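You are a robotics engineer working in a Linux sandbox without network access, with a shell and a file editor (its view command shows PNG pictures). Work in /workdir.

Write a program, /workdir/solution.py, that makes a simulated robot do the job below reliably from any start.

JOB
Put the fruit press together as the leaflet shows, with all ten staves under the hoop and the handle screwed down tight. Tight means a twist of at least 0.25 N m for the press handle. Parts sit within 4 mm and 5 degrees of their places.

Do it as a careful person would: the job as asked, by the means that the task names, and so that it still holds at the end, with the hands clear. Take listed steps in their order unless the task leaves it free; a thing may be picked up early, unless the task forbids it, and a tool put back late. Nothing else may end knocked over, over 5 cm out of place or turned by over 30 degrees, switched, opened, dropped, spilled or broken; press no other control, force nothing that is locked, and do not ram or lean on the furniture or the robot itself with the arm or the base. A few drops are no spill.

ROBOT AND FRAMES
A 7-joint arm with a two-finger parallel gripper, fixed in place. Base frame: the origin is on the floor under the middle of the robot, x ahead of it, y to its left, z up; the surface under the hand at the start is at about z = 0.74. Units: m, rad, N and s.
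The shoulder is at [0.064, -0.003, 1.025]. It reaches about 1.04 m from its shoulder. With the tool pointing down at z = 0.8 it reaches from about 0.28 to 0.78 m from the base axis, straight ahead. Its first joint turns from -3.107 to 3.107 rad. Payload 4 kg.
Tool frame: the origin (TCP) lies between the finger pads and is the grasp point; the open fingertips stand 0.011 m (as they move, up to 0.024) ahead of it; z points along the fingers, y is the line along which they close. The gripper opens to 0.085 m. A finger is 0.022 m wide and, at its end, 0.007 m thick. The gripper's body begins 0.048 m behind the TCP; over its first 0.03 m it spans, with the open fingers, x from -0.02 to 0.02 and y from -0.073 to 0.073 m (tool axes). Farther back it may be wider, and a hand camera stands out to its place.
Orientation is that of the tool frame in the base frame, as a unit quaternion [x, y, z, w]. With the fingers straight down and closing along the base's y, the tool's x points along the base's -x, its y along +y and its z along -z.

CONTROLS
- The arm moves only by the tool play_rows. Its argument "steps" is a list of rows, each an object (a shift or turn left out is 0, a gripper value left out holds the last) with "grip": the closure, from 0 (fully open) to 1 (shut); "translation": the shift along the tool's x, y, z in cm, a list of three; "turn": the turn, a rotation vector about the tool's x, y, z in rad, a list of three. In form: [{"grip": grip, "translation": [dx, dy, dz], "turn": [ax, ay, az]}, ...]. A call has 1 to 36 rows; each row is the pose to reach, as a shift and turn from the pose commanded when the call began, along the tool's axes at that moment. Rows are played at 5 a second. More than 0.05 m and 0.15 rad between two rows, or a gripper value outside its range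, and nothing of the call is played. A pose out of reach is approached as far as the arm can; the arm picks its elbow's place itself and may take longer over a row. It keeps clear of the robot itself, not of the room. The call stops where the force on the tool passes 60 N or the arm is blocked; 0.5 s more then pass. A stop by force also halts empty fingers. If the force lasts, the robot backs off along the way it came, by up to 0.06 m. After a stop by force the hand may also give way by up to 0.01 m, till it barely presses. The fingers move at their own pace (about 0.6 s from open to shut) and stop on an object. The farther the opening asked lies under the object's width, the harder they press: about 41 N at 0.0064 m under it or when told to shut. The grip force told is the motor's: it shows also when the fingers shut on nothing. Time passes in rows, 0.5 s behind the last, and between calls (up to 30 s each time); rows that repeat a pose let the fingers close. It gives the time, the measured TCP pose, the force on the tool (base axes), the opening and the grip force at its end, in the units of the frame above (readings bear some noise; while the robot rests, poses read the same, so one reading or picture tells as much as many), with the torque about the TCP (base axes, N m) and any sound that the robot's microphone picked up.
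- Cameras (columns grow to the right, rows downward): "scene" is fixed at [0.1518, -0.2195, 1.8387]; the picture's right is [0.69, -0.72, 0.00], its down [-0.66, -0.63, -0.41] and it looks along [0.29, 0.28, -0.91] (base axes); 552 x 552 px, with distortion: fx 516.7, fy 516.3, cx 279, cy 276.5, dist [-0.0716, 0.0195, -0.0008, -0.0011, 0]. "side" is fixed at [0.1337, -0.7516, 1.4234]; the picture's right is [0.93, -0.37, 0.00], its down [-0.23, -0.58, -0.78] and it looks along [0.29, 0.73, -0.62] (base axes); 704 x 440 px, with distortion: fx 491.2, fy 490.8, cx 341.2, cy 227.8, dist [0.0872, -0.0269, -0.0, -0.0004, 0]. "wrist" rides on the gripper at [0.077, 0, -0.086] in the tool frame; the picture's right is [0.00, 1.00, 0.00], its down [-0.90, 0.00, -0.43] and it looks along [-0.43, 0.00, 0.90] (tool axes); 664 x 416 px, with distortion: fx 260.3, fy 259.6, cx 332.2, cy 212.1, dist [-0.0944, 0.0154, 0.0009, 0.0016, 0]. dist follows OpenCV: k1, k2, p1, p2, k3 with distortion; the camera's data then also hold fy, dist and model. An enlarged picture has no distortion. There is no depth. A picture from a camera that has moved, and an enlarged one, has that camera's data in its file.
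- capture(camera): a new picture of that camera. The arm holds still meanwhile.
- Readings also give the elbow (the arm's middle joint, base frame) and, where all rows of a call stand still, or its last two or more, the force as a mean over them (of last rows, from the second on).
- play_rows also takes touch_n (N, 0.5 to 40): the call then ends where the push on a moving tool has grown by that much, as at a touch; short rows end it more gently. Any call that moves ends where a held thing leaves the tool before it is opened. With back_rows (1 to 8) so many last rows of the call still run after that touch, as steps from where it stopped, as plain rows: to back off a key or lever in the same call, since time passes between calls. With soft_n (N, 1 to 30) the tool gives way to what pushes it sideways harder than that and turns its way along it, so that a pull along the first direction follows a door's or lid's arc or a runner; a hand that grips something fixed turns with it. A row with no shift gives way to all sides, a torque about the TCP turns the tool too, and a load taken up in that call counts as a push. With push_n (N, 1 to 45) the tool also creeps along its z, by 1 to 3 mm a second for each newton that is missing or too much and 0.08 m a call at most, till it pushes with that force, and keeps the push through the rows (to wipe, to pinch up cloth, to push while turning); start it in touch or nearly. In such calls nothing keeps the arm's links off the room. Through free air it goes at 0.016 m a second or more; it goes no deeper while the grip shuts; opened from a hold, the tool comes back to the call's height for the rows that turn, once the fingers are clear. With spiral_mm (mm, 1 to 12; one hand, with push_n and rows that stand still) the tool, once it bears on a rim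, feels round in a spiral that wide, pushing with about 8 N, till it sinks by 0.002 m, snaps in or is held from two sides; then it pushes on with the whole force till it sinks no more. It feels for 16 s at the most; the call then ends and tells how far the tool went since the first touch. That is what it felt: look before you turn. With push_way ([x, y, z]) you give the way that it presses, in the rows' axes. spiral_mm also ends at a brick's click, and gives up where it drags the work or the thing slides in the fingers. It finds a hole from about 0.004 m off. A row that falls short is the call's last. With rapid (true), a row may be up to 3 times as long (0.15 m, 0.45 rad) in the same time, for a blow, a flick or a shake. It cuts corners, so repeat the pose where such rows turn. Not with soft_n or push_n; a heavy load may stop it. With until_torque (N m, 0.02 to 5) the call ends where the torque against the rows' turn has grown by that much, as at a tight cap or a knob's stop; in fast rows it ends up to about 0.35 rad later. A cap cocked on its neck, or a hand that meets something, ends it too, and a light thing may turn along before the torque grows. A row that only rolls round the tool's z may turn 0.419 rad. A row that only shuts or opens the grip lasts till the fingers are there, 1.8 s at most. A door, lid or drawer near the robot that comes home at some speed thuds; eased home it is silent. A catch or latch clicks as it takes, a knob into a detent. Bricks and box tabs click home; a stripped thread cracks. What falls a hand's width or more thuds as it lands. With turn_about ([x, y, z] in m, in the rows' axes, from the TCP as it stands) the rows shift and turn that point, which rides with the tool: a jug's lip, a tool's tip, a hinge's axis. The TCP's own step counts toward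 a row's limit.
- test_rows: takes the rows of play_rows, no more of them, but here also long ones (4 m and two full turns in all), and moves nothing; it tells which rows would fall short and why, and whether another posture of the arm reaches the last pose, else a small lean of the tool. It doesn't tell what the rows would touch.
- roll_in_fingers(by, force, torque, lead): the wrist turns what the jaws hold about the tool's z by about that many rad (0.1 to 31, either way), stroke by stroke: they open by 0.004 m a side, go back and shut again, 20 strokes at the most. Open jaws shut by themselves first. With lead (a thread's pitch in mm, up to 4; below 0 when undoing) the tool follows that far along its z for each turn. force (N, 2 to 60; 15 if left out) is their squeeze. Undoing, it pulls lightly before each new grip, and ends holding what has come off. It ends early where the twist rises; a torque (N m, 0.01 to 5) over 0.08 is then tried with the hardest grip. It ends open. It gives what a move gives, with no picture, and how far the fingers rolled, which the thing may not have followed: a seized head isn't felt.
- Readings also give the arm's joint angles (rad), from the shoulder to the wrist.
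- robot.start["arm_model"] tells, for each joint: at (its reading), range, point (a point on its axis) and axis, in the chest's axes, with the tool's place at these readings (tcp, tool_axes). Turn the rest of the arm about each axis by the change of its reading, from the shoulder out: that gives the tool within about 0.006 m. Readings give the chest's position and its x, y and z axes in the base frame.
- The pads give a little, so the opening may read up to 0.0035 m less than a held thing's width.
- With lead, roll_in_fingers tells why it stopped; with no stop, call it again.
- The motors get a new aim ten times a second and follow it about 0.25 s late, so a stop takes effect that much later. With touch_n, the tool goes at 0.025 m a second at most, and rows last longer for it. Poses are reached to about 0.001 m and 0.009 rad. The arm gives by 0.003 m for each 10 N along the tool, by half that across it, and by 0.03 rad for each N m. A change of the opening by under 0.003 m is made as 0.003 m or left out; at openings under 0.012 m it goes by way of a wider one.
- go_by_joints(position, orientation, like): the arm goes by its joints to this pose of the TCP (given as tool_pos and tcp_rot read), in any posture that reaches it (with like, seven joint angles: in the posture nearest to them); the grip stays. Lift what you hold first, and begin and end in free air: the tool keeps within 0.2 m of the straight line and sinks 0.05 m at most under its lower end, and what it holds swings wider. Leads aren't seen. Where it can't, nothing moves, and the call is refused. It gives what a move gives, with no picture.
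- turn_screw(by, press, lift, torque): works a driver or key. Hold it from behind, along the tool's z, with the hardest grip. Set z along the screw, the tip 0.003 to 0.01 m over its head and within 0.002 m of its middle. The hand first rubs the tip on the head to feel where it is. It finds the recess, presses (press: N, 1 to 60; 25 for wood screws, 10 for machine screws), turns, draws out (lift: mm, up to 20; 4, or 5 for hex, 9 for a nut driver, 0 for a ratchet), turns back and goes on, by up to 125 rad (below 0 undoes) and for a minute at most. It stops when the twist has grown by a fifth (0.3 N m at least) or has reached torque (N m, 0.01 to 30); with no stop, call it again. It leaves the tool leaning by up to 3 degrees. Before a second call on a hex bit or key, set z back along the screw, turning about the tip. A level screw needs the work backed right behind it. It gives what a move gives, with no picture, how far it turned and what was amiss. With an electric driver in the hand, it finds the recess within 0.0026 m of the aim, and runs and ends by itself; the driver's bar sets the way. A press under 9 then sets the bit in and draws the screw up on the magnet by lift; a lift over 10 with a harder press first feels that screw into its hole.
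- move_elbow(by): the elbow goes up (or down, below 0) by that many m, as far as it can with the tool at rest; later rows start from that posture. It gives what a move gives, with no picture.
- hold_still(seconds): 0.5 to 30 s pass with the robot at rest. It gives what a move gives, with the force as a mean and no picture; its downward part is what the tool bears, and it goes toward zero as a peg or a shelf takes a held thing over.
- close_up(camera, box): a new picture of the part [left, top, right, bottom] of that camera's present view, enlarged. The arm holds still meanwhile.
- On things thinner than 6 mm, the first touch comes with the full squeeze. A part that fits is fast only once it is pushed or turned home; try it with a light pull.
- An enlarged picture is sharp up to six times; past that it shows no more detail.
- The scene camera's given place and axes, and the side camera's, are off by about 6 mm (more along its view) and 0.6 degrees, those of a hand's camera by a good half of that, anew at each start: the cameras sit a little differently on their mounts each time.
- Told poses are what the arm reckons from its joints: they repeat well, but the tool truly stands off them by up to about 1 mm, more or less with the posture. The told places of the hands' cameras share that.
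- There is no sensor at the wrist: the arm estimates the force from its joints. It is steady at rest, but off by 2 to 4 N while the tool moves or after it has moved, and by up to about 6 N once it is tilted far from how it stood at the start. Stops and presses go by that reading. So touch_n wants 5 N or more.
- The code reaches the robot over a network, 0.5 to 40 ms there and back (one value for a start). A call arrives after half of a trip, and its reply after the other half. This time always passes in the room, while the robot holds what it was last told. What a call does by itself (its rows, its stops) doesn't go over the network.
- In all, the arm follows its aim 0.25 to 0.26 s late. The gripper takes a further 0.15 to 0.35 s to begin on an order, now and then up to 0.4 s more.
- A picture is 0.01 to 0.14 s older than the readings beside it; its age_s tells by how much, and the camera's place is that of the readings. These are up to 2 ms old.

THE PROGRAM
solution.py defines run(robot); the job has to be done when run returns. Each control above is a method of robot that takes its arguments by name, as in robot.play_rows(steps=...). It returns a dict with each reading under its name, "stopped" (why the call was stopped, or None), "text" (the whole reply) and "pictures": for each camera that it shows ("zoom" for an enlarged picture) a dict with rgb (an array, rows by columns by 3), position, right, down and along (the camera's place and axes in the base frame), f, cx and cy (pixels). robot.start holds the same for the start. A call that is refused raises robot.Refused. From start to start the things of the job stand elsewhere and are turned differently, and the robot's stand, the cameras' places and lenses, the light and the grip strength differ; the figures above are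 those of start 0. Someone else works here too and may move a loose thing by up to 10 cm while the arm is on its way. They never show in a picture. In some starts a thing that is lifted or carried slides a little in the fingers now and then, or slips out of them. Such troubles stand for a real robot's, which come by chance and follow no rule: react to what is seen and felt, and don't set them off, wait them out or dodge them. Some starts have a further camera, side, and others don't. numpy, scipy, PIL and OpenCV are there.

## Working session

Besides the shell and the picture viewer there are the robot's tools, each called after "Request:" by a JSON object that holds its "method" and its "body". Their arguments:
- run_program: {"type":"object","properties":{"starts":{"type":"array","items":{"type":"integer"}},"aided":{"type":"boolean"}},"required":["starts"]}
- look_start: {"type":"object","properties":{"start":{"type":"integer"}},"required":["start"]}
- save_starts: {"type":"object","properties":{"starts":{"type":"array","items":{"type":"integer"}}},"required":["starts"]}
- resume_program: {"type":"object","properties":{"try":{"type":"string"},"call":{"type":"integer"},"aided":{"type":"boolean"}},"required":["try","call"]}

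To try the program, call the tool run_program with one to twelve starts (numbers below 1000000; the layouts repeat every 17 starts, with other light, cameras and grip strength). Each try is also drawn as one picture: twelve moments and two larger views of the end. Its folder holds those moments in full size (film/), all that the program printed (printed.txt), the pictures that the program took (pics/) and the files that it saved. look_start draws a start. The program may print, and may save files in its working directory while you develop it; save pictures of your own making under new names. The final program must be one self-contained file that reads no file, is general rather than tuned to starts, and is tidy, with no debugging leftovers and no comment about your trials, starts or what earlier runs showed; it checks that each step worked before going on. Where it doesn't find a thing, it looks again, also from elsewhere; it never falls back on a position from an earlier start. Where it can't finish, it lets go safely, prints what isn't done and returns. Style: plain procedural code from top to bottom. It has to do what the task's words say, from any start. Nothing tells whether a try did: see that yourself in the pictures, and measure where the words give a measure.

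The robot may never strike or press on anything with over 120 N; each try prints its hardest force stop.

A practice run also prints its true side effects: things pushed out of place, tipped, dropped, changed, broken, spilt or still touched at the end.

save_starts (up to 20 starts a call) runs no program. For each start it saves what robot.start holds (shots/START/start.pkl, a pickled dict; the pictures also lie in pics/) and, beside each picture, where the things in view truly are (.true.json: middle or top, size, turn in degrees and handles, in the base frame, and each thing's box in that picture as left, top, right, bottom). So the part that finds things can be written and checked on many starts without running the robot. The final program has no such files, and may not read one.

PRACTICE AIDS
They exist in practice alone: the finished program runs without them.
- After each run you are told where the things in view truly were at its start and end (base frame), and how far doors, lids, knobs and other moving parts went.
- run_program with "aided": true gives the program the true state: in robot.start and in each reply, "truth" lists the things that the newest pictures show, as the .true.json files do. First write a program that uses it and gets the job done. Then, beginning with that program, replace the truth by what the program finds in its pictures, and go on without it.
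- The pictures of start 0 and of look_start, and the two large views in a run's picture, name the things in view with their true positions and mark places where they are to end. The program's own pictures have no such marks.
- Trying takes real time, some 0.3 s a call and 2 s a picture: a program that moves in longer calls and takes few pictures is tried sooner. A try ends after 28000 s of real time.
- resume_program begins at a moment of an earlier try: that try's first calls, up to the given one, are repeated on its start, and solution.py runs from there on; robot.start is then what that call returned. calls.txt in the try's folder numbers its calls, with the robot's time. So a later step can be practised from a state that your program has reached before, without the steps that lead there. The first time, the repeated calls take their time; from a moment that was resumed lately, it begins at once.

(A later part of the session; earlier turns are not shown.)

```bash
cd /workdir/dev && cat src/10_head* src/20_motion* src/30_shapes*
```

```text
"""Puts the fruit press together, guided by the camera on the hand.

Order, as on the leaflet: drain plate, pressing disc, two blocks, ten staves,
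hoop, collar, handle. Lengths are in metres and angles in radians.
"""
from contextlib import suppress
from functools import partial
from itertools import combinations, filterfalse, islice
from types import SimpleNamespace

import cv2
import numpy as np
from scipy.ndimage import binary_dilation, maximum_filter1d
from scipy.spatial import Delaunay, cKDTree
from scipy.spatial.transform import Rotation

UP = np.array([0.0, 0.0, 1.0])
UPSIDE_DOWN = np.diag([1.0, -1.0, -1.0])

# The arm and the hand.
SHOULDER = np.array([0.06, 0.0, 1.025])
UPPER_ARM, FOREARM, WRIST_TO_TCP = 0.4208, 0.3144, 0.3096
REACH_MIN, REACH_MAX, MOST_WRIST_BEND = 0.255, 0.726, 1.9
FULL_OPENING = 0.085
PALM = 0.048
FAST, SLOW = 0.04, 0.012

# The pan, with heights above the table.
PAN_FLOOR, SPINDLE_TOP, POCKET_RADIUS, POCKET_DEPTH = 0.059, 0.179, 0.066, 0.016
THREAD_START = 0.009

# The handle has to take 0.25 N m; the margin covers the noise of the torque reading.
GOAL_TORQUE = 0.5
MOST_SETBACKS = 9

# Colours as log(red / green), log(green / blue) and log(green) against the table's: least and most.
WOOD = np.array([[0.00, 0.12, -1.2], [0.45, 0.55, 0.9]])
BRASS = np.array([[-0.05, 0.42, -1.4], [0.40, 1.60, 0.9]])
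RED = np.array([[0.50, -0.30, -2.5], [2.50, 0.50, 0.3]])
GREEN = np.array([[-2.0, -0.05, -2.5], [-0.20, 0.80, 0.2]])
BLACK = np.array([[-0.15, -0.30, -2.5], [0.10, 0.05, -0.6]])
STEEL = np.array([[-0.12, -0.30, -0.9], [0.05, -0.03, 1.2]])

state = SimpleNamespace()


class Trouble(Exception):
    """A step did not go as it should."""


# ---------------------------------------------------------------- geometry

def wrap(angle, period=2 * np.pi):
    return (angle + period / 2) % period - period / 2


def turn(vector):
    return Rotation.from_rotvec(vector).as_matrix()


def turn_vector(matrix):
    return Rotation.from_matrix(matrix).as_rotvec()


def heading(angle):
    return np.stack([np.cos(angle), np.sin(angle), np.zeros_like(angle, float)], -1)


def bearing(vector):
    return np.arctan2(vector[1], vector[0])


def norm(vectors):
    return np.linalg.norm(vectors, axis=-1)


def unit(vectors):
    return vectors / np.maximum(norm(vectors), 1e-12)[..., None]


def swing(start, end):
    """The rotation vector that takes one unit vector to another by the shortest way."""
    axis = np.cross(start, end)
    return unit(axis) * np.arctan2(norm(axis), start @ end)


def hand_axes(yaw, pitch=0.0):
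    """Fingers down, camera towards yaw; a positive pitch points the fingers that way too."""
    axes = np.column_stack([heading(yaw), -heading(yaw + np.pi / 2), -UP])
    return axes @ turn([0.0, pitch, 0.0])


def yaw_and_lean(axes):
    lean = swing(-UP, axes[:, 2])
    return bearing(turn(-lean) @ axes[:, 0]), lean


# ------------------------------------------------------------------ motion

def wrist_offset(position, axes):
    return position - WRIST_TO_TCP * axes[:, 2] - SHOULDER


def posture(position, axes):
    """The joint angles, near enough, that give this pose with the elbow up."""
    wrist = wrist_offset(position, axes)
    span = np.clip(norm(wrist), 0.12, UPPER_ARM + FOREARM - 1e-4)
    elbow = np.arccos((span ** 2 - UPPER_ARM ** 2 - FOREARM ** 2) / (2 * UPPER_ARM * FOREARM))
    shoulder = (np.arctan2(norm(wrist[:2]), wrist[2])
                - np.arctan2(FOREARM * np.sin(elbow), UPPER_ARM + FOREARM * np.cos(elbow)))
    local = (turn(UP * bearing(wrist)) @ turn([0.0, shoulder + elbow, 0.0])).T @ axes
    return np.array([bearing(wrist), shoulder, 0.0, elbow, -bearing(local[:, 2]),
                     np.arccos(np.clip(local[2, 2], -1, 1)), np.arctan2(local[2, 1], local[2, 0])])


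def reachable(position, axes):
    joints = posture(position, axes)
    return (REACH_MIN <= norm(wrist_offset(position, axes)) <= REACH_MAX
            and abs(joints[4]) < 1.3 and 0.25 < joints[5] < MOST_WRIST_BEND and abs(joints[6]) < 2.8)


def lean_into_reach(position, axes):
    """Leans a pose about the TCP, just as far as the arm needs."""
    for _ in range(300):
        wrist = wrist_offset(position, axes)
        too_far = norm(wrist) > REACH_MAX or posture(position, axes)[5] > MOST_WRIST_BEND
        if not too_far and norm(wrist) >= REACH_MIN:
            break
        axes = turn(unit(np.cross(axes[:, 2], wrist)) * (0.004 if too_far else -0.004)) @ axes
    return position, axes


def note(reply):
    state.reply = reply
    state.position = np.array(reply["tool_pos"])
    state.axes = Rotation.from_quat(reply["tcp_rot"]).as_matrix()
    state.opening = reply["width"]
    if state.held:
        state.held.position = to_world(state, state.grip.position)
        state.held.axes = state.axes @ state.grip.axes
    return reply


def leg(start, goal, step):
    """Poses along an arc round the shoulder, turning the way round that the last joint allows.

    Start and goal are (position, axes, angle of the last joint).
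    """
    ends = []
    for position, axes, joint in (start, goal):
        yaw, lean = yaw_and_lean(axes)
        about, offset = bearing(wrist_offset(position, axes)) + joint, position - SHOULDER
        ends.append(np.r_[bearing(offset), norm(offset[:2]), offset[2], about + wrap(yaw - about), lean])
    change = ends[1] - ends[0]
    length = norm(change[:3] * [max(ends[0][1], ends[1][1]), 1, 1])
    count = int(max(length / step, np.hypot(change[3], norm(change[4:])) / 0.135)) + 1
    poses = [ends[0] + change * (k + 1) / count for k in range(count)]
    return [(SHOULDER + pose[1] * heading(pose[0]) + pose[2] * UP, turn(pose[4:]) @ hand_axes(pose[3]))
            for pose in poses]


def play(poses, opening=None, **options):
    """Plays poses as rows; False if the arm stopped before the last."""
    for first in range(0, len(poses), 20):
        rows = [{"translation": (100 * state.axes.T @ (position - state.position)).tolist(),
                 "turn": turn_vector(state.axes.T @ axes).tolist()}
                for position, axes in poses[first:first + 20]]
        if opening is not None:
            rows[0]["grip"] = float(np.clip(1 - opening / FULL_OPENING, 0, 1))
        reply = note(state.robot.play_rows(steps=rows, **options))
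        if state.held and abs(state.opening - state.width) > 0.003:
            raise Trouble(f"the {state.held.shape.name} has slipped from the grip")
        position, axes = poses[first + len(rows) - 1]
        if (reply["stopped"] or norm(position - state.position) > 0.012
                or norm(turn_vector(axes @ state.axes.T)) > 0.06):
            return False
    return True


def move(*stations, opening=None, **options):
    """Moves through stations (position, axes, length of a row); False if stopped on the way."""
    poses, last = [], (state.position, state.axes, state.reply["joint angles"][6])
    for position, axes, step in stations:
        position, axes = lean_into_reach(position, axes)
        nearby = norm((position - last[0])[:2]) < 0.03 and norm(turn_vector(axes @ last[1].T)) < 0.2
        goal = (position, axes, last[2] if nearby else posture(position, axes)[6])
        poses += [lean_into_reach(*pose) for pose in leg(last, goal, step)]
        last = goal
    return play(poses, opening, **options)


def set_opening(opening):
    note(state.robot.play_rows(steps=[{"grip": float(np.clip(1 - opening / FULL_OPENING, 0, 1))}]))


def raise_elbow():
    """Brings the arm back to its plain posture if the elbow has wandered off to a side."""
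    if abs(state.reply["joint angles"][2]) < 1.2 or state.held or state.position[2] < state.table + 0.3:
        return
    try:
        note(state.robot.go_by_joints(position=state.position.tolist(),
                                      orientation=Rotation.from_matrix(state.axes).as_quat().tolist(),
                                      like=posture(state.position, state.axes).tolist()))
    except state.robot.Refused:
        pass


def rise(height, opening=None):
    """Goes straight up until the TCP is so high above the table."""
    lift = max(state.table + height - state.position[2], 0.0)
    if not move((state.position + lift * UP, state.axes, 0.025), opening=opening):
        raise Trouble("the hand was stopped on its way up")


def travel(position, axes, opening=None):
    """Goes to a pose by way of the free air above the press, and keeps back from the leaflet."""
    level = state.table + SPINDLE_TOP + (0.125 if state.held and state.held.shape is STAVE else 0.07)
    for _ in range(3):
        stations = []
        for end, end_axes in ((state.position, state.axes), (position, axes)):
            high = np.r_[end[:2], max(end[2], level)]
            back = max(norm((high - SHOULDER)[:2]) - 0.62, 0.0) * heading(bearing(high - SHOULDER))
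            stations.append([(end, end_axes, 0.025), (high, end_axes, FAST), (high - back, end_axes, FAST)])
        if move(*stations[0][1:], *stations[1][::-1], opening=opening):
            raise_elbow()
            return
        if state.reply["stopped"]:
            break
    raise Trouble("the arm was stopped on its way")


# ------------------------------------------------------------------ shapes
# A shape's origin is the middle of its underside. Its edges are rows of a point and a direction.

def line(start, end, spacing=0.003):
    start, end = np.array(start), np.array(end)
    count = max(6, round(norm(end - start) / spacing))
    shares = (np.arange(count)[:, None] + 0.5) / count
    return np.c_[start + shares * (end - start), np.tile(unit(end - start), (count, 1))]


def outline(corners):
    return np.vstack([line(corners[k - 1], corners[k]) for k in range(len(corners))])


def rectangle(half_x, half_y, height, middle=0.0):
    return np.array([[middle + i * half_x, j * half_y, height] for i, j in ((1, 1), (1, -1), (-1, -1), (-1, 1))])


def circle(radius, height):
    angles = np.linspace(0, 2 * np.pi, int(20 + 900 * radius), endpoint=False)
    return np.array([np.r_[radius * heading(a) + height * UP, heading(a + np.pi / 2)] for a in angles])


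def make_shape(name, tint, face, rings=(), boxes=(), edges=(), period=0.0, count=1, reversible=False,
               bevel=0.001, countersink=0.0):
    """Rings are (bore, radius, bottom, top), boxes (half x, half y, bottom, top).

    The face is the height at which the shape shows best from above, and the
    period is the turn after which it looks the same again (0 if it is round).
    A reversible shape is the same upside down.
    """
    edges, hull = list(edges), []
    for k, (_, radius, bottom, top) in enumerate(rings):
        edges += [circle(radius, bottom if k else bevel), circle(radius, top - bevel)]
        hull += [circle(radius, height) for height in np.arange(top, bottom, -0.008)]
    height = max(solid[3] for solid in (*rings, *boxes))
    if rings and rings[-1][0]:
        edges += [circle(rings[-1][0] + countersink, height), circle(rings[0][0], countersink)]
    hull = np.vstack(edges + hull)[:, :3]
    shape = SimpleNamespace(name=name, tint=tint, face=face, rings=rings, boxes=boxes, edges=np.vstack(edges),
                            period=period, count=count, reversible=reversible, bevel=bevel, height=height,
                            radius=norm(hull[:, :2]).max())
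    points = np.random.default_rng(0).uniform(hull.min(0), hull.max(0), (4000, 3))
    shape.core = points[inside(shape, points)][:200]
    shape.hull = np.vstack([hull, shape.core])
    return shape


def inside(shape, points):
    x, y, z = np.moveaxis(points, -1, 0)
    off_axis, within = np.hypot(x, y), np.zeros(x.shape, bool)
    for bore, radius, bottom, top in shape.rings:
        within |= (off_axis >= bore) & (off_axis < radius) & (z > max(bottom, shape.bevel)) & (z < top - shape.bevel)
    for half_x, half_y, bottom, top in shape.boxes:
        within |= (abs(x) < half_x) & (abs(y) < half_y) & (z > bottom) & (z < top)
    return within


def lever_arms(shape):
    """How far a shape reaches out from each of its axes through its middle."""
    return np.hypot(shape.radius, np.array([1, 1, 0]) * shape.height / 2)


def stave_shape():
    foot, ankle = rectangle(0.004, 0.014, 0.0), rectangle(0.006, 0.016, 0.003)
    neck, top = rectangle(0.006, 0.016, 0.092), rectangle(0.004, 0.014, 0.095)
    edges = [outline(corners) for corners in (foot, ankle, neck, top)]
    edges += [line(low, high, 0.005) for low, high in zip(ankle, neck)]
    return make_shape("stave", WOOD, 0.093, edges=edges, period=np.pi, count=10, reversible=True,
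                      boxes=[(0.006, 0.016, 0.003, 0.092), (0.004, 0.014, 0.0, 0.095)])


def pan_shape():
    edges = [circle(0.0959, 0.064), circle(0.0912, 0.064)]
    for k in range(10):
        pocket = rectangle(0.0064, 0.0164, PAN_FLOOR, POCKET_RADIUS)
        edges.append(outline(pocket @ turn(UP * k * np.pi / 5).T))
    return make_shape("pan", GREEN, 0.0595, edges=edges, period=np.pi / 5,
                      rings=[(0.0, 0.006, PAN_FLOOR, SPINDLE_TOP)], boxes=[(0.042, 0.042, 0.0, PAN_FLOOR)])


def handle_shape():
    edges = [line([i * 0.02, j * 0.006, 0.013], [i * 0.05, j * 0.006, 0.013]) for i in (-1, 1) for j in (-1, 1)]
    return make_shape("handle", RED, 0.015, edges=edges, period=np.pi, reversible=True,
                      rings=[(0.0064, 0.016, 0.0, 0.026)], boxes=[(0.066, 0.004, 0.009, 0.017)])


def rack_shape():
    edges = [outline(rectangle(0.025, 0.112, height)) for height in (0.0, 0.024)]
    edges += [line([x, -0.112, 0.024], [x, 0.112, 0.024]) for x in (-0.0165, 0.0165)]
    edges += [line([-0.0165, y + side, 0.024], [0.0165, y + side, 0.024])
              for y in 0.048 * np.arange(-2, 3) for side in (-0.0065, 0.0065)]
    return make_shape("rack", WOOD, 0.0235, edges=edges, period=np.pi, count=2, boxes=[(0.025, 0.112, 0.0, 0.0235)])


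PAN, STAVE, HANDLE, RACK = pan_shape(), stave_shape(), handle_shape(), rack_shape()
PLATE = make_shape("drain plate", STEEL, 0.003, [(0.0067, 0.056, 0.0, 0.004), (0.0067, 0.015, 0.004, 0.018)],
                   bevel=0.0003)
DISC = make_shape("pressing disc", WOOD, 0.015, [(0.0067, 0.056, 0.0, 0.016), (0.0067, 0.02, 0.016, 0.028)])
BLOCK = make_shape("block", WOOD, 0.023, [(0.0067, 0.026, 0.0, 0.024)], count=2, reversible=True,
                   bevel=0.0015, countersink=0.0019)
HOOP = make_shape("hoop", BLACK, 0.018, [(0.075, 0.079, 0.0, 0.014), (0.065, 0.079, 0.014, 0.019)], bevel=0.0003)
COLLAR = make_shape("collar", BRASS, 0.011, [(0.0066, 0.016, 0.0, 0.012)], reversible=True, countersink=0.0014)
ASSEMBLY = (PLATE, DISC, BLOCK, STAVE, HOOP, COLLAR, HANDLE)
SEARCH_ORDER = (RACK, HOOP, DISC, PLATE, HANDLE, BLOCK, COLLAR, STAVE)


def hand_boxes(opening):
    """The room that the hand takes, as the low and high corners of boxes in (x, |y|, z) of the tool."""
    half, tip = opening / 2, fingertip(opening)
    return np.array([[[-0.011, half, tip - 0.02], [0.011, half + 0.008, tip]],
                     [[-0.011, half, tip - 0.036], [0.011, half + 0.02, tip - 0.02]],
                     [[-0.02, half, tip - 0.06], [0.02, half + 0.034, tip - 0.036]],
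                     [[-0.02, 0.0, -0.1], [0.02, 0.074, -PALM]],
                     [[-0.038, 0.0, -0.14], [0.038, 0.038, -0.082]],
                     [[-0.06, 0.0, -0.11], [0.0, 0.018, -0.075]],
                     [[0.065, 0.0, -0.14], [0.1, 0.022, -0.078]],
                     [[-0.047, 0.0, -0.38], [0.047, 0.047, -0.13]],
                     [[0.0, 0.0, -0.165], [0.08, 0.047, -0.13]]])


def fingertip(opening):
    """How far the fingertips stand ahead of the TCP."""
    return np.sqrt(0.05715 ** 2 - (opening / 2 - 0.0052) ** 2) - 0.0323


def distance_to_boxes(boxes, points):
    """Points are in tool axes; the distance is negative inside a box."""
    folded = np.stack([points[..., 0], abs(points[..., 1]), points[..., 2]], -1)[..., None, :]
    beyond = np.maximum(boxes[:, 0] - folded, folded - boxes[:, 1])
    return (norm(np.maximum(beyond, 0)) + np.minimum(beyond.max(-1), 0)).min(-1)


def make_thing(shape, position, axes):
    return SimpleNamespace(shape=shape, position=np.array(position, float), axes=axes,
                           placed=False, resting=False, quality=0.0)


def middle_of(thing):
    return thing.position + thing.shape.height / 2 * thing.axes[:, 2]


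def stands(thing):
    return thing.axes[2, 2] > 0.995 and thing.position[2] < state.table + 0.004


def right_way_up(thing):
    """The higher end of a reversible thing counts as its top."""
    if thing.shape.reversible and thing.axes[2, 2] < 0:
        thing.position, thing.axes = to_world(thing, thing.shape.height * UP), thing.axes @ UPSIDE_DOWN


def to_world(frame, points):
    return frame.position + points @ frame.axes.T


def to_local(frame, points):
    return (points - frame.position) @ frame.axes


def relative(frame, thing):
    return SimpleNamespace(position=to_local(frame, thing.position), axes=frame.axes.T @ thing.axes)
```

```bash
cd /workdir/dev && cat src/40_vision* src/50_survey*
```

```text
# ---------------------------------------------------------------- pictures

SIGHT_STEPS = np.r_[0.0008, 0.002, np.arange(0.004, 0.13, 0.004)]


def make_view(picture):
    """A picture with its edges: their strength, and their direction as a doubled angle."""
    image = cv2.GaussianBlur(np.sqrt(picture["rgb"].astype(np.float32) + 4), (0, 0), 0.8)
    slopes = doubled_slopes(image)
    return SimpleNamespace(
        rgb=picture["rgb"], image=image, slopes=slopes, grain=np.sqrt(np.median(norm(slopes))) + 0.01,
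        told=np.array(picture["position"]), focal=picture["f"], centre=np.array([picture["cx"], picture["cy"]]),
        told_axes=np.column_stack([picture["right"], picture["down"], picture["along"]]),
        hand=SimpleNamespace(position=state.position, axes=state.axes), opening=state.opening)


def look(box):
    return make_view(state.robot.close_up(camera="wrist", box=[int(side) for side in box])["pictures"]["zoom"])


def look_at(thing, margin=0.012):
    """An enlarged picture that holds a thing and a margin round it."""
    local = to_local(state.lens, to_local(state, to_world(thing, thing.shape.edges[:, :3])))
    slopes = local[:, :2] / np.maximum(local[:, 2:], 0.01)
    pixels = state.lens.centre + state.lens.focal * slopes / (1 + 0.09 * norm(slopes)[:, None] ** 2)
    pixels = np.clip(pixels, 0, state.lens.size)
    extent = np.ptp(pixels, axis=0) + 2 * margin * state.lens.focal / np.median(local[:, 2])
    size = state.lens.size * np.clip((extent / state.lens.size).max(), 0.25, 1.0)
    corner = np.clip((pixels.min(0) + pixels.max(0) - size) / 2, 0, state.lens.size - size)
    return look([*corner, *(corner + size)])


def doubled_slopes(image):
    dx, dy = (cv2.Sobel(image, cv2.CV_32F, k, 1 - k, scale=1 / 8) for k in (1, 0))
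    return np.dstack([(dx * dx - dy * dy).sum(2), (2 * dx * dy).sum(2)])


def camera_of(view):
    """The true place and axes of the camera, with the error of its mount taken out."""
    return SimpleNamespace(position=view.told + view.told_axes @ state.mount[:3],
                           axes=view.told_axes @ turn(state.mount[3:]))


def project(view, points):
    local = to_local(camera_of(view), points)
    return (view.centre + view.focal * local[..., :2] / np.maximum(local[..., 2:], 1e-3)).astype(np.float32)


def in_picture(view, pixels):
    return ((pixels > 2) & (pixels < np.array(view.rgb.shape[1::-1]) - 3)).all(-1)


def pixels_of(view, points):
    """Which points are in the picture, and their rows and columns."""
    pixels = project(view, points)
    seen = in_picture(view, pixels)
    return seen, *np.rint(pixels[seen, ::-1]).astype(int).T


def visible_edges(view, thing):
    """The points and directions of a thing's edges that nothing known hides from the camera."""
    eye = camera_of(view).position
    edges, local_eye = [thing.shape.edges], to_local(thing, eye)
    for _, radius, bottom, top in thing.shape.rings:
        if norm(local_eye[:2]) > radius and top - bottom > 0.008:
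            for side in (-1, 1):
                flank = radius * heading(bearing(local_eye) + side * np.arccos(radius / norm(local_eye[:2])))
                edges.append(line(flank + bottom * UP, flank + top * UP))
    edges = np.vstack(edges)
    points, ways = to_world(thing, edges[:, :3]), edges[:, 3:] @ thing.axes.T
    shown = in_picture(view, project(view, points))
    points, ways = points[shown], ways[shown]
    if not len(points):
        return points, ways
    sight = points[:, None] + unit(eye - points)[:, None] * SIGHT_STEPS[:, None]
    hidden, spine = inside(thing.shape, to_local(thing, sight)).any(1), sight.mean(0)
    for other in state.things:
        room = lever_arms(other.shape)[0] + 2 * lever_arms(thing.shape)[0]
        if other is not thing and norm(spine - middle_of(other)).min() < room:
            hidden |= inside(other.shape, to_local(other, sight[:, 1:])).any(1)
    if project(view, points)[:, 1].max() > project(view, to_world(view.hand, np.array([0.02, 0.0, 0.03])))[1]:
        sight = points[:, None] + (eye - points)[:, None] * np.linspace(0.0, 0.8, 40)[:, None]
        hidden |= (distance_to_boxes(hand_boxes(view.opening)[:3], to_local(view.hand, sight)) < 0.001).any(1)
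    return points[~hidden], ways[~hidden]


def find_edges(view, thing, reach):
    """Searches the picture across each visible edge point.

    Gives the points, the directions across them, the offsets that were tried,
    a weight for each offset at which an edge lies, and the size of a pixel there.
    """
    points, ways = visible_edges(view, thing)
    if not len(points):
        return None
    rays = points - camera_of(view).position
    across = unit(np.cross(rays, ways))
    offsets = np.linspace(-reach, reach, 2 * round(reach / 0.00012) + 1)
    pixels = project(view, points[:, None] + across[:, None] * offsets[:, None])
    angles = 2 * bearing((project(view, points + 0.002 * ways) - project(view, points)).T)
    slopes = cv2.remap(view.slopes, pixels, None, cv2.INTER_CUBIC)
    strength = np.sqrt(np.maximum(-slopes[..., 0] * np.cos(angles)[:, None]
                                  - slopes[..., 1] * np.sin(angles)[:, None], 0)) / view.grain
    peaks = (strength == maximum_filter1d(strength, 5)) & (strength > 2.0)
    peaks[:, [0, -1]] = False
    return points, across, offsets, peaks * strength / (strength + 5), np.median(norm(rays)) / view.focal


def motion_rows(points, across, pivot):
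    """How far edge points go across their edges for a shift and turn in a pivot's axes."""
    return np.c_[across @ pivot.axes, np.cross(points - pivot.position, across) @ pivot.axes]


def displace(thing, pivot, motion):
    rotation = turn(pivot.axes @ motion[3:])
    thing.position = pivot.position + pivot.axes @ motion[:3] + rotation @ (thing.position - pivot.position)
    thing.axes = rotation @ thing.axes


def search(views, thing, pivot, slack, tolerance):
    """Moves a thing to the best of many poses within the slack (three shifts, three turns)."""
    reach = min(max(slack[:3]) + max(slack[3:]) * 0.05, 0.02) + 2 * tolerance
    motions = np.random.default_rng(0).uniform(-1, 1, (3000, 6)) * slack
    motions[:1000] *= 0.35
    scores = np.zeros(len(motions))
    for found in filter(None, (find_edges(view, thing, reach) for view in views)):
        points, across, offsets, weights, _ = found
        nearness = np.zeros_like(weights)
        for shift in range(-int(tolerance / 0.00006), int(tolerance / 0.00006) + 1):
            fall = np.exp(-0.5 * (shift * 0.00012 / tolerance) ** 2)
            nearness = np.maximum(nearness, np.roll(np.pad(weights, ((0, 0), (0, 40))), shift, 1)[:, :-40] * fall)
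        moves = motion_rows(points, across, pivot) @ motions.T
        columns = np.clip(np.rint((moves + reach) / (offsets[1] - offsets[0])), 0, len(offsets) - 1)
        scores += np.take_along_axis(nearness, columns.astype(int), 1).sum(0)
    displace(thing, pivot, motions[np.argmax(scores)])


def refine(views, thing, pivot, slack, tolerances, mount_slack=0.0):
    """Draws a thing's edges onto those in the pictures; gives the share that meet one."""
    scale = np.r_[slack, np.array([1, 1, 1, 3, 3, 3]) * mount_slack]
    gone = np.zeros(12)
    for tolerance in tolerances:
        rows, misses, trusts, hits = [np.zeros((0, 12))], [[]], [[]], [[]]
        for view in views:
            found = find_edges(view, thing, 3 * tolerance + 0.001)
            if found:
                points, across, offsets, weights, pixel = found
                spread = max(tolerance, 0.7 * pixel)
                weights = weights * np.exp(-0.5 * (offsets / spread) ** 2)
                rows.append(np.c_[motion_rows(points, across, pivot), -motion_rows(points, across, camera_of(view))])
                misses.append(weights ** 2 @ offsets / ((weights ** 2).sum(1) + 1e-30))
                trusts.append(weights.max(1) / spread ** 2)
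                hits.append((weights.max(1) > 0) & (abs(misses[-1]) < 1.5 * spread))
        rows, misses, trusts = np.vstack(rows) * scale, np.concatenate(misses), np.concatenate(trusts)
        step = np.linalg.solve(rows.T * trusts @ rows + np.eye(12), rows.T * trusts @ misses - gone)
        gone += step
        displace(thing, pivot, (step * scale)[:6])
        state.mount = state.mount + (step * scale)[6:]
    return np.concatenate(hits).sum() / max(len(misses), 30)


def level_pivot(thing):
    return SimpleNamespace(position=middle_of(thing), axes=np.eye(3))


def locate(views, thing, shift, spin):
    """Finds a thing that rests within so much shift and spin of where it was thought to be."""
    slack = np.array([shift, shift, 0, 0, 0, spin if thing.shape.period else 0])
    search(views, thing, level_pivot(thing), slack, max(0.0005, shift / 7))
    return refine(views, thing, level_pivot(thing), slack, [0.0008, 0.0005, 0.0004])


def is_at(views, thing, goal):
    """Supposes a thing to be at a place, and tells whether the pictures bear that out."""
    thing.position, thing.axes = goal.position, goal.axes
    slack = np.array([0.002, 0.002, 0.002, 0.02, 0.02, 0.13 if thing.shape is HANDLE else 0.02])
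    search(views, thing, level_pivot(thing), slack, 0.0007)
    quality = refine(views, thing, level_pivot(thing), slack, [0.001, 0.0007, 0.0005, 0.0004])
    miss, thing.position = norm(thing.position - goal.position), goal.position
    dbg('is_at', thing.shape.name, round(quality, 2), round(miss * 1000, 1))
    thing.axes = goal.axes
    return quality > 0.78 and miss < 0.005


# ------------------------------------------------------------------ survey

CELL, MAP_CORNER, MAP_SIZE = 0.002, np.array([0.08, -0.75]), (520, 780)


def cell_points(rows, columns, height):
    return np.c_[MAP_CORNER + CELL * np.c_[columns, rows], np.full(len(rows), state.table + height)]


def flatten(view, height):
    """A picture laid onto a level plane at a height above the table, and the cells that it covers."""
    camera = camera_of(view)
    lens = np.array([[view.focal, 0, view.centre[0]], [0, view.focal, view.centre[1]], [0, 0, 1]])
    corner = np.r_[MAP_CORNER, state.table + height] - camera.position
    warp = lens @ camera.axes.T @ np.column_stack([[CELL, 0, 0], [0, CELL, 0], corner])
    flat = cv2.warpPerspective(view.image, warp, MAP_SIZE, flags=cv2.INTER_LINEAR | cv2.WARP_INVERSE_MAP)
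    rows, columns = np.ogrid[:MAP_SIZE[1], :MAP_SIZE[0]]
    ahead = warp[2, 0] * columns + warp[2, 1] * rows + warp[2, 2] > 0.05
    near = np.hypot(corner[0] + CELL * columns, corner[1] + CELL * rows) < -1.1 * corner[2]
    return flat, (cv2.erode(flat[..., 0], np.ones((5, 5))) > 1.9) & ahead & near


def table_colour(views):
    flats = [flatten(view, 0.0) for view in views]
    middle = norm(cell_points(*np.indices(MAP_SIZE[::-1]).reshape(2, -1), 0.0)[:, :2] - [0.6, 0.0]) < 0.35
    return np.median(np.vstack([flat[covered & middle.reshape(covered.shape)] for flat, covered in flats]), 0)


def has_tint(pixels, tint):
    red, green, blue = np.moveaxis(2 * np.log(np.maximum(pixels, 1) / state.white), -1, 0)
    colour = np.stack([red - green, green - blue, green], -1)
    return ((colour > tint[0]) & (colour < tint[1])).all(-1)


def tinted(views, points, tint):
    """For each point, the share of its images that have a tint."""
    hits, count = np.zeros((2, len(points)))
    for view in views:
        seen, rows, columns = pixels_of(view, points)
        hits[seen] += has_tint(view.image[rows, columns], tint)
        count += seen
    return hits / (count + 0.5)


def focus(views, height, tint):
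    """The colour and the edges that all views agree on at one height."""
    total, count = np.zeros(MAP_SIZE[::-1] + (3,), np.float32), np.zeros(MAP_SIZE[::-1], np.float32)
    for view in views:
        flat, covered = flatten(view, height)
        slopes = doubled_slopes(flat)[covered]
        slopes /= norm(slopes)[:, None] + (5 * view.grain) ** 2
        total[covered] += np.c_[has_tint(flat[covered], tint), slopes]
        count += covered
    return total / (count[..., None] + 0.5)


def rest_on_table(shape, spot, axes):
    """A thing in this attitude with its middle over a spot of the table."""
    below_middle = spot - axes[:, 2] * [1, 1, 0] * shape.height / 2
    return make_thing(shape, below_middle - UP * min(0.0, (shape.hull @ axes[2]).min()), axes)


def template(shape, axes, height):
    """What a shape in this attitude, resting on the table, looks like at a height."""
    thing = rest_on_table(shape, np.zeros(3), axes)
    points, ways = to_world(thing, shape.edges[:, :3]), shape.edges[:, 3:] @ axes.T
    half = int(abs(points[:, :2]).max() / CELL) + 8
    kernel = np.zeros((2 * half + 1, 2 * half + 1, 3), np.float32)
    level = abs(points[:, 2] - height) < 0.0035
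    columns, rows = (np.rint(points[level, :2] / CELL).astype(int) + half).T
    angles = 2 * bearing(ways[level].T)
    np.add.at(kernel, (rows, columns), -np.c_[0 * angles, np.cos(angles), np.sin(angles)] / len(angles))
    rows, columns = np.indices(kernel.shape[:2])
    grid = np.dstack([(columns - half) * CELL, (rows - half) * CELL, np.full(rows.shape, height - 0.001)])
    face = inside(shape, to_local(thing, grid))
    kernel[..., 0] = face / face.sum()
    return kernel


def proposals(views, shape, attitude, height, count):
    """The likeliest places for a shape that rests on the table in an attitude, best first."""
    plane = focus(views, height, shape.tint)
    step = np.clip(0.009 / np.ptp(shape.hull @ attitude[:2].T, axis=0).max(), 0.06, 0.2)
    best, yaws = np.zeros((2, *plane.shape[:2]), np.float32)
    for yaw in np.arange(0, shape.period or step, step):
        kernel = template(shape, turn(UP * yaw) @ attitude, height)
        colour, *edges = (cv2.filter2D(plane[..., k], -1, kernel[..., k]) for k in range(3))
        scores = colour ** 2 * (edges[0] + edges[1])
        yaws[scores > best] = yaw
        best = np.maximum(best, scores)
    rows, columns = np.nonzero((best == cv2.dilate(best, np.ones((13, 13)))) & (best > 0.01))
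    spots = cell_points(rows, columns, 0.0)
    things = (rest_on_table(shape, spots[k], turn(UP * yaws[rows[k], columns[k]]) @ attitude)
              for k in np.argsort(-best[rows, columns]))
    return list(islice(filterfalse(overlaps, things), count))


def survey(shift=0.0):
    """Pictures of the whole table, from an inner and an outer arc."""
    side = 1 if state.position[1] > 0 else -1
    inner = [(side * azimuth + shift, 0.39, 0.0) for azimuth in (0.9, 0.3, -0.3, -0.9)]
    outer = [(side * azimuth + shift, 0.47, 0.5) for azimuth in (-0.75, -0.25, 0.25, 0.75)]
    views = []
    for azimuth, radius, pitch in inner + outer:
        position = np.r_[SHOULDER[:2], state.table + 0.41] + radius * heading(azimuth)
        travel(position, hand_axes(azimuth, pitch), FULL_OPENING)
        views += [look(np.tile(state.lens.size, 2) * box) for box in ([0, 0, 0.57, 0.57], [0.43, 0, 1, 0.57])]
    return views


def press_views(pan, margin):
    """Enlarged pictures of the pan from all round."""
    views = []
    for swivel, pitch in ((-2.2, 0.0), (-1.2, 0.5), (-0.5, 0.0), (0.5, 0.5), (1.2, 0.0), (2.2, 0.2)):
        axes = hand_axes(bearing(pan.position - SHOULDER) + swivel, pitch)
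        travel(pan.position + (SPINDLE_TOP + 0.058 + margin) * UP - (0.03 + 0.12 * pitch) * axes[:, 0] * [1, 1, 0],
               axes, FULL_OPENING)
        views.append(look_at(pan, margin))
    return views


def find_pan(views):
    """Finds the pan, and takes it as the gauge for the camera's mount and the table's height."""
    state.white = table_colour(views)
    for pan in proposals(views, PAN, np.eye(3), PAN.face, 1):
        locate(views, pan, 0.005, 0.1)
        slack = np.array([0.004, 0.004, 0.004, 0, 0, 0.03])
        if refine(views, pan, level_pivot(pan), slack, np.geomspace(0.005, 0.0005, 16), 0.004) < 0.6:
            break
        close = press_views(pan, 0.012)
        quality = refine(views + close, pan, level_pivot(pan), slack, np.geomspace(0.004, 0.0003, 14), 0.004)
        dbg('pan', pan.position, bearing(pan.axes[:, 0]), quality, state.mount * 1000)
        if quality > 0.6:
            pan.placed, state.pan, state.things, state.table = True, pan, [pan], pan.position[2]
            state.spout = max(bearing(pan.axes[:, 0]) + (np.arange(10) + 0.5) * np.pi / 5, key=lambda yaw: tinted(
                views, pan.position + 0.05 * UP + np.outer([0.11, 0.115, 0.12], heading(yaw)), GREEN).sum())
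            return
    raise Trouble("the pan is not to be seen")


def matched_points(views):
    """Points in space at which features of two pictures meet."""
    sift, marks, points = cv2.SIFT_create(1200), [], [np.zeros((0, 3))]
    for view in views:
        spots, codes = sift.detectAndCompute(cv2.cvtColor(view.rgb, cv2.COLOR_RGB2GRAY), None)
        if len(spots) > 1:
            camera = camera_of(view)
            rays = np.c_[(cv2.KeyPoint_convert(spots) - view.centre) / view.focal, np.ones(len(spots))]
            marks.append((camera.position, unit(rays @ camera.axes.T), codes))
    for (eye, rays, codes), (other_eye, other_rays, other_codes) in combinations(marks, 2):
        for best, second in cv2.BFMatcher().knnMatch(codes, other_codes, 2):
            if best.distance < 0.75 * second.distance and norm(eye - other_eye) > 0.1:
                both = np.column_stack([rays[best.queryIdx], -other_rays[best.trainIdx]])
                lengths = np.linalg.lstsq(both, other_eye - eye, rcond=None)[0]
                if norm(eye + both @ lengths - other_eye) < 0.0015 and lengths.min() > 0.1:
                    points.append(eye + lengths[0] * both[:, 0])
    return np.vstack(points)


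def find_leaflet(views):
    """Points all over the leaflet, which is the steep plane that holds most features."""
    points = matched_points(views)
    points = points[(points[:, 2] > state.table + 0.035) & (norm(points - state.pan.position) > 0.15)]
    if len(points) < 20:
        return np.zeros((0, 3))
    first, second, third = points[np.random.default_rng(0).integers(len(points), size=(3, 2000))]
    normals = unit(np.cross(second - first, third - first))
    on_plane = abs(normals @ points.T - (normals * first).sum(1)[:, None]) < 0.005
    best = np.argmax(on_plane.sum(1) * (abs(normals[:, 2]) < 0.8) * (norm(normals) > 0.5))
    points, across = points[on_plane[best]], unit(np.cross(normals[best], UP))
    slope = np.cross(across, normals[best])
    middle = np.median(points, 0)
    along = np.sort((points - middle) @ across)
    low, high = max(np.split(along, np.nonzero(np.diff(along) > 0.09)[0] + 1), key=len)[[0, -1]]
    return np.array([middle + a * across + (state.table + z - middle[2]) / slope[2] * slope
                     for a in np.arange(low - 0.04, high + 0.04, 0.01) for z in np.arange(0, 0.32, 0.01)])


def resting_guesses(views, shape, attitude, height):
    """Loose things of a shape that may rest on the table in an attitude."""
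    guesses = proposals(views, shape, attitude, height, 2 * unseen(shape) + 3)
    for thing in guesses:
        thing.quality, thing.resting = locate(views, thing, 0.003, 0.12), True
    dbg(shape.name, height, np.sort([thing.quality for thing in guesses])[::-1].round(2)[:12])
    return guesses


def close_views(thing):
    """Enlarged pictures of a thing from two sides."""
    offset, views = middle_of(thing) - SHOULDER, []
    radius = np.clip(norm(offset[:2]) - 0.1, 0.36, 0.6)
    for side in (-1, 1):
        position = np.r_[SHOULDER[:2], state.table + 0.28] + radius * heading(bearing(offset) + side * 0.12 / radius)
        way = middle_of(thing) - position
        travel(position, hand_axes(bearing(way), np.clip(np.arctan2(norm(way[:2]) - 0.08, 0.36) + 0.1, 0, 0.7)),
               FULL_OPENING)
        views.append(look_at(thing, 0.025))
    return views


def accept(guesses, least):
    """Takes the best guesses for things; one that has fallen or fits less than well gets a closer look first."""
    checked = []
    while guesses := [thing for thing in guesses
                      if thing.quality > least and unseen(thing.shape) and not overlaps(thing)]:
        best = max(guesses, key=lambda thing: thing.quality + 0.04 * thing.resting)
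        if id(best) in checked or stands(best) and best.quality > 0.72 + state.doubt:
            state.things.append(best)
            continue
        views, place = close_views(best), middle_of(best)
        dbg_state('confirm', best)
        for thing in guesses:
            if norm(middle_of(thing) - place) < 0.025:
                quality = locate(views, thing, 0.003, 0.05) if thing.resting else settle(views, thing)
                dbg('confirm', thing.shape.name, middle_of(thing), thing.axes[2], thing.resting, round(thing.quality, 2), round(quality, 2))
                thing.quality = quality if quality > 0.68 else 0.0
                checked.append(id(thing))


def find_arrived(views, shape):
    """Finds a part that has dropped into its place by itself."""
    for goal in goals_on_press(shape)[:12 if shape.period else 1]:
        thing = make_thing(shape, goal.position, goal.axes)
        if is_at(views, thing, goal):
            thing.placed = True
            state.things.append(thing)
            return


def unseen(shape):
    return shape.count - sum(thing.shape is shape for thing in state.things)


def map_clutter(views):
    """Notes what else stands in the hand's way: the leaflet, the pan's wall and spout, and unknown wooden things."""
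    wooden = cell_points(*(2 * np.array(np.nonzero(focus(views, 0.02, WOOD)[::2, ::2, 0] > 0.7))), 0.024)
    for thing in state.things:
        wooden = wooden[cKDTree(to_world(thing, thing.shape.hull)[:, :2]).query(wooden[:, :2])[0] > 0.014]
    rim = np.vstack([outline(rectangle(0.016, 0.013, 0.056, 0.11)), circle(0.096, 0.056)])[:, :3]
    skirt = [state.pan.position + rim @ turn(UP * state.spout).T - drop * UP for drop in np.arange(0, 0.05, 0.012)]
    state.clutter = np.vstack([wooden, *skirt, find_leaflet(views)])


def overlaps(thing):
    """Whether a thing would take up the room of the table or of a known thing."""
    return to_world(thing, thing.shape.core)[:, 2].min() < state.table - 0.006 or any(
        inside(one.shape, to_local(one, to_world(other, other.shape.core))).mean() > 0.1
        for known in state.things if norm(known.position - thing.position) < 0.25
        for one, other in ((thing, known), (known, thing)))
```

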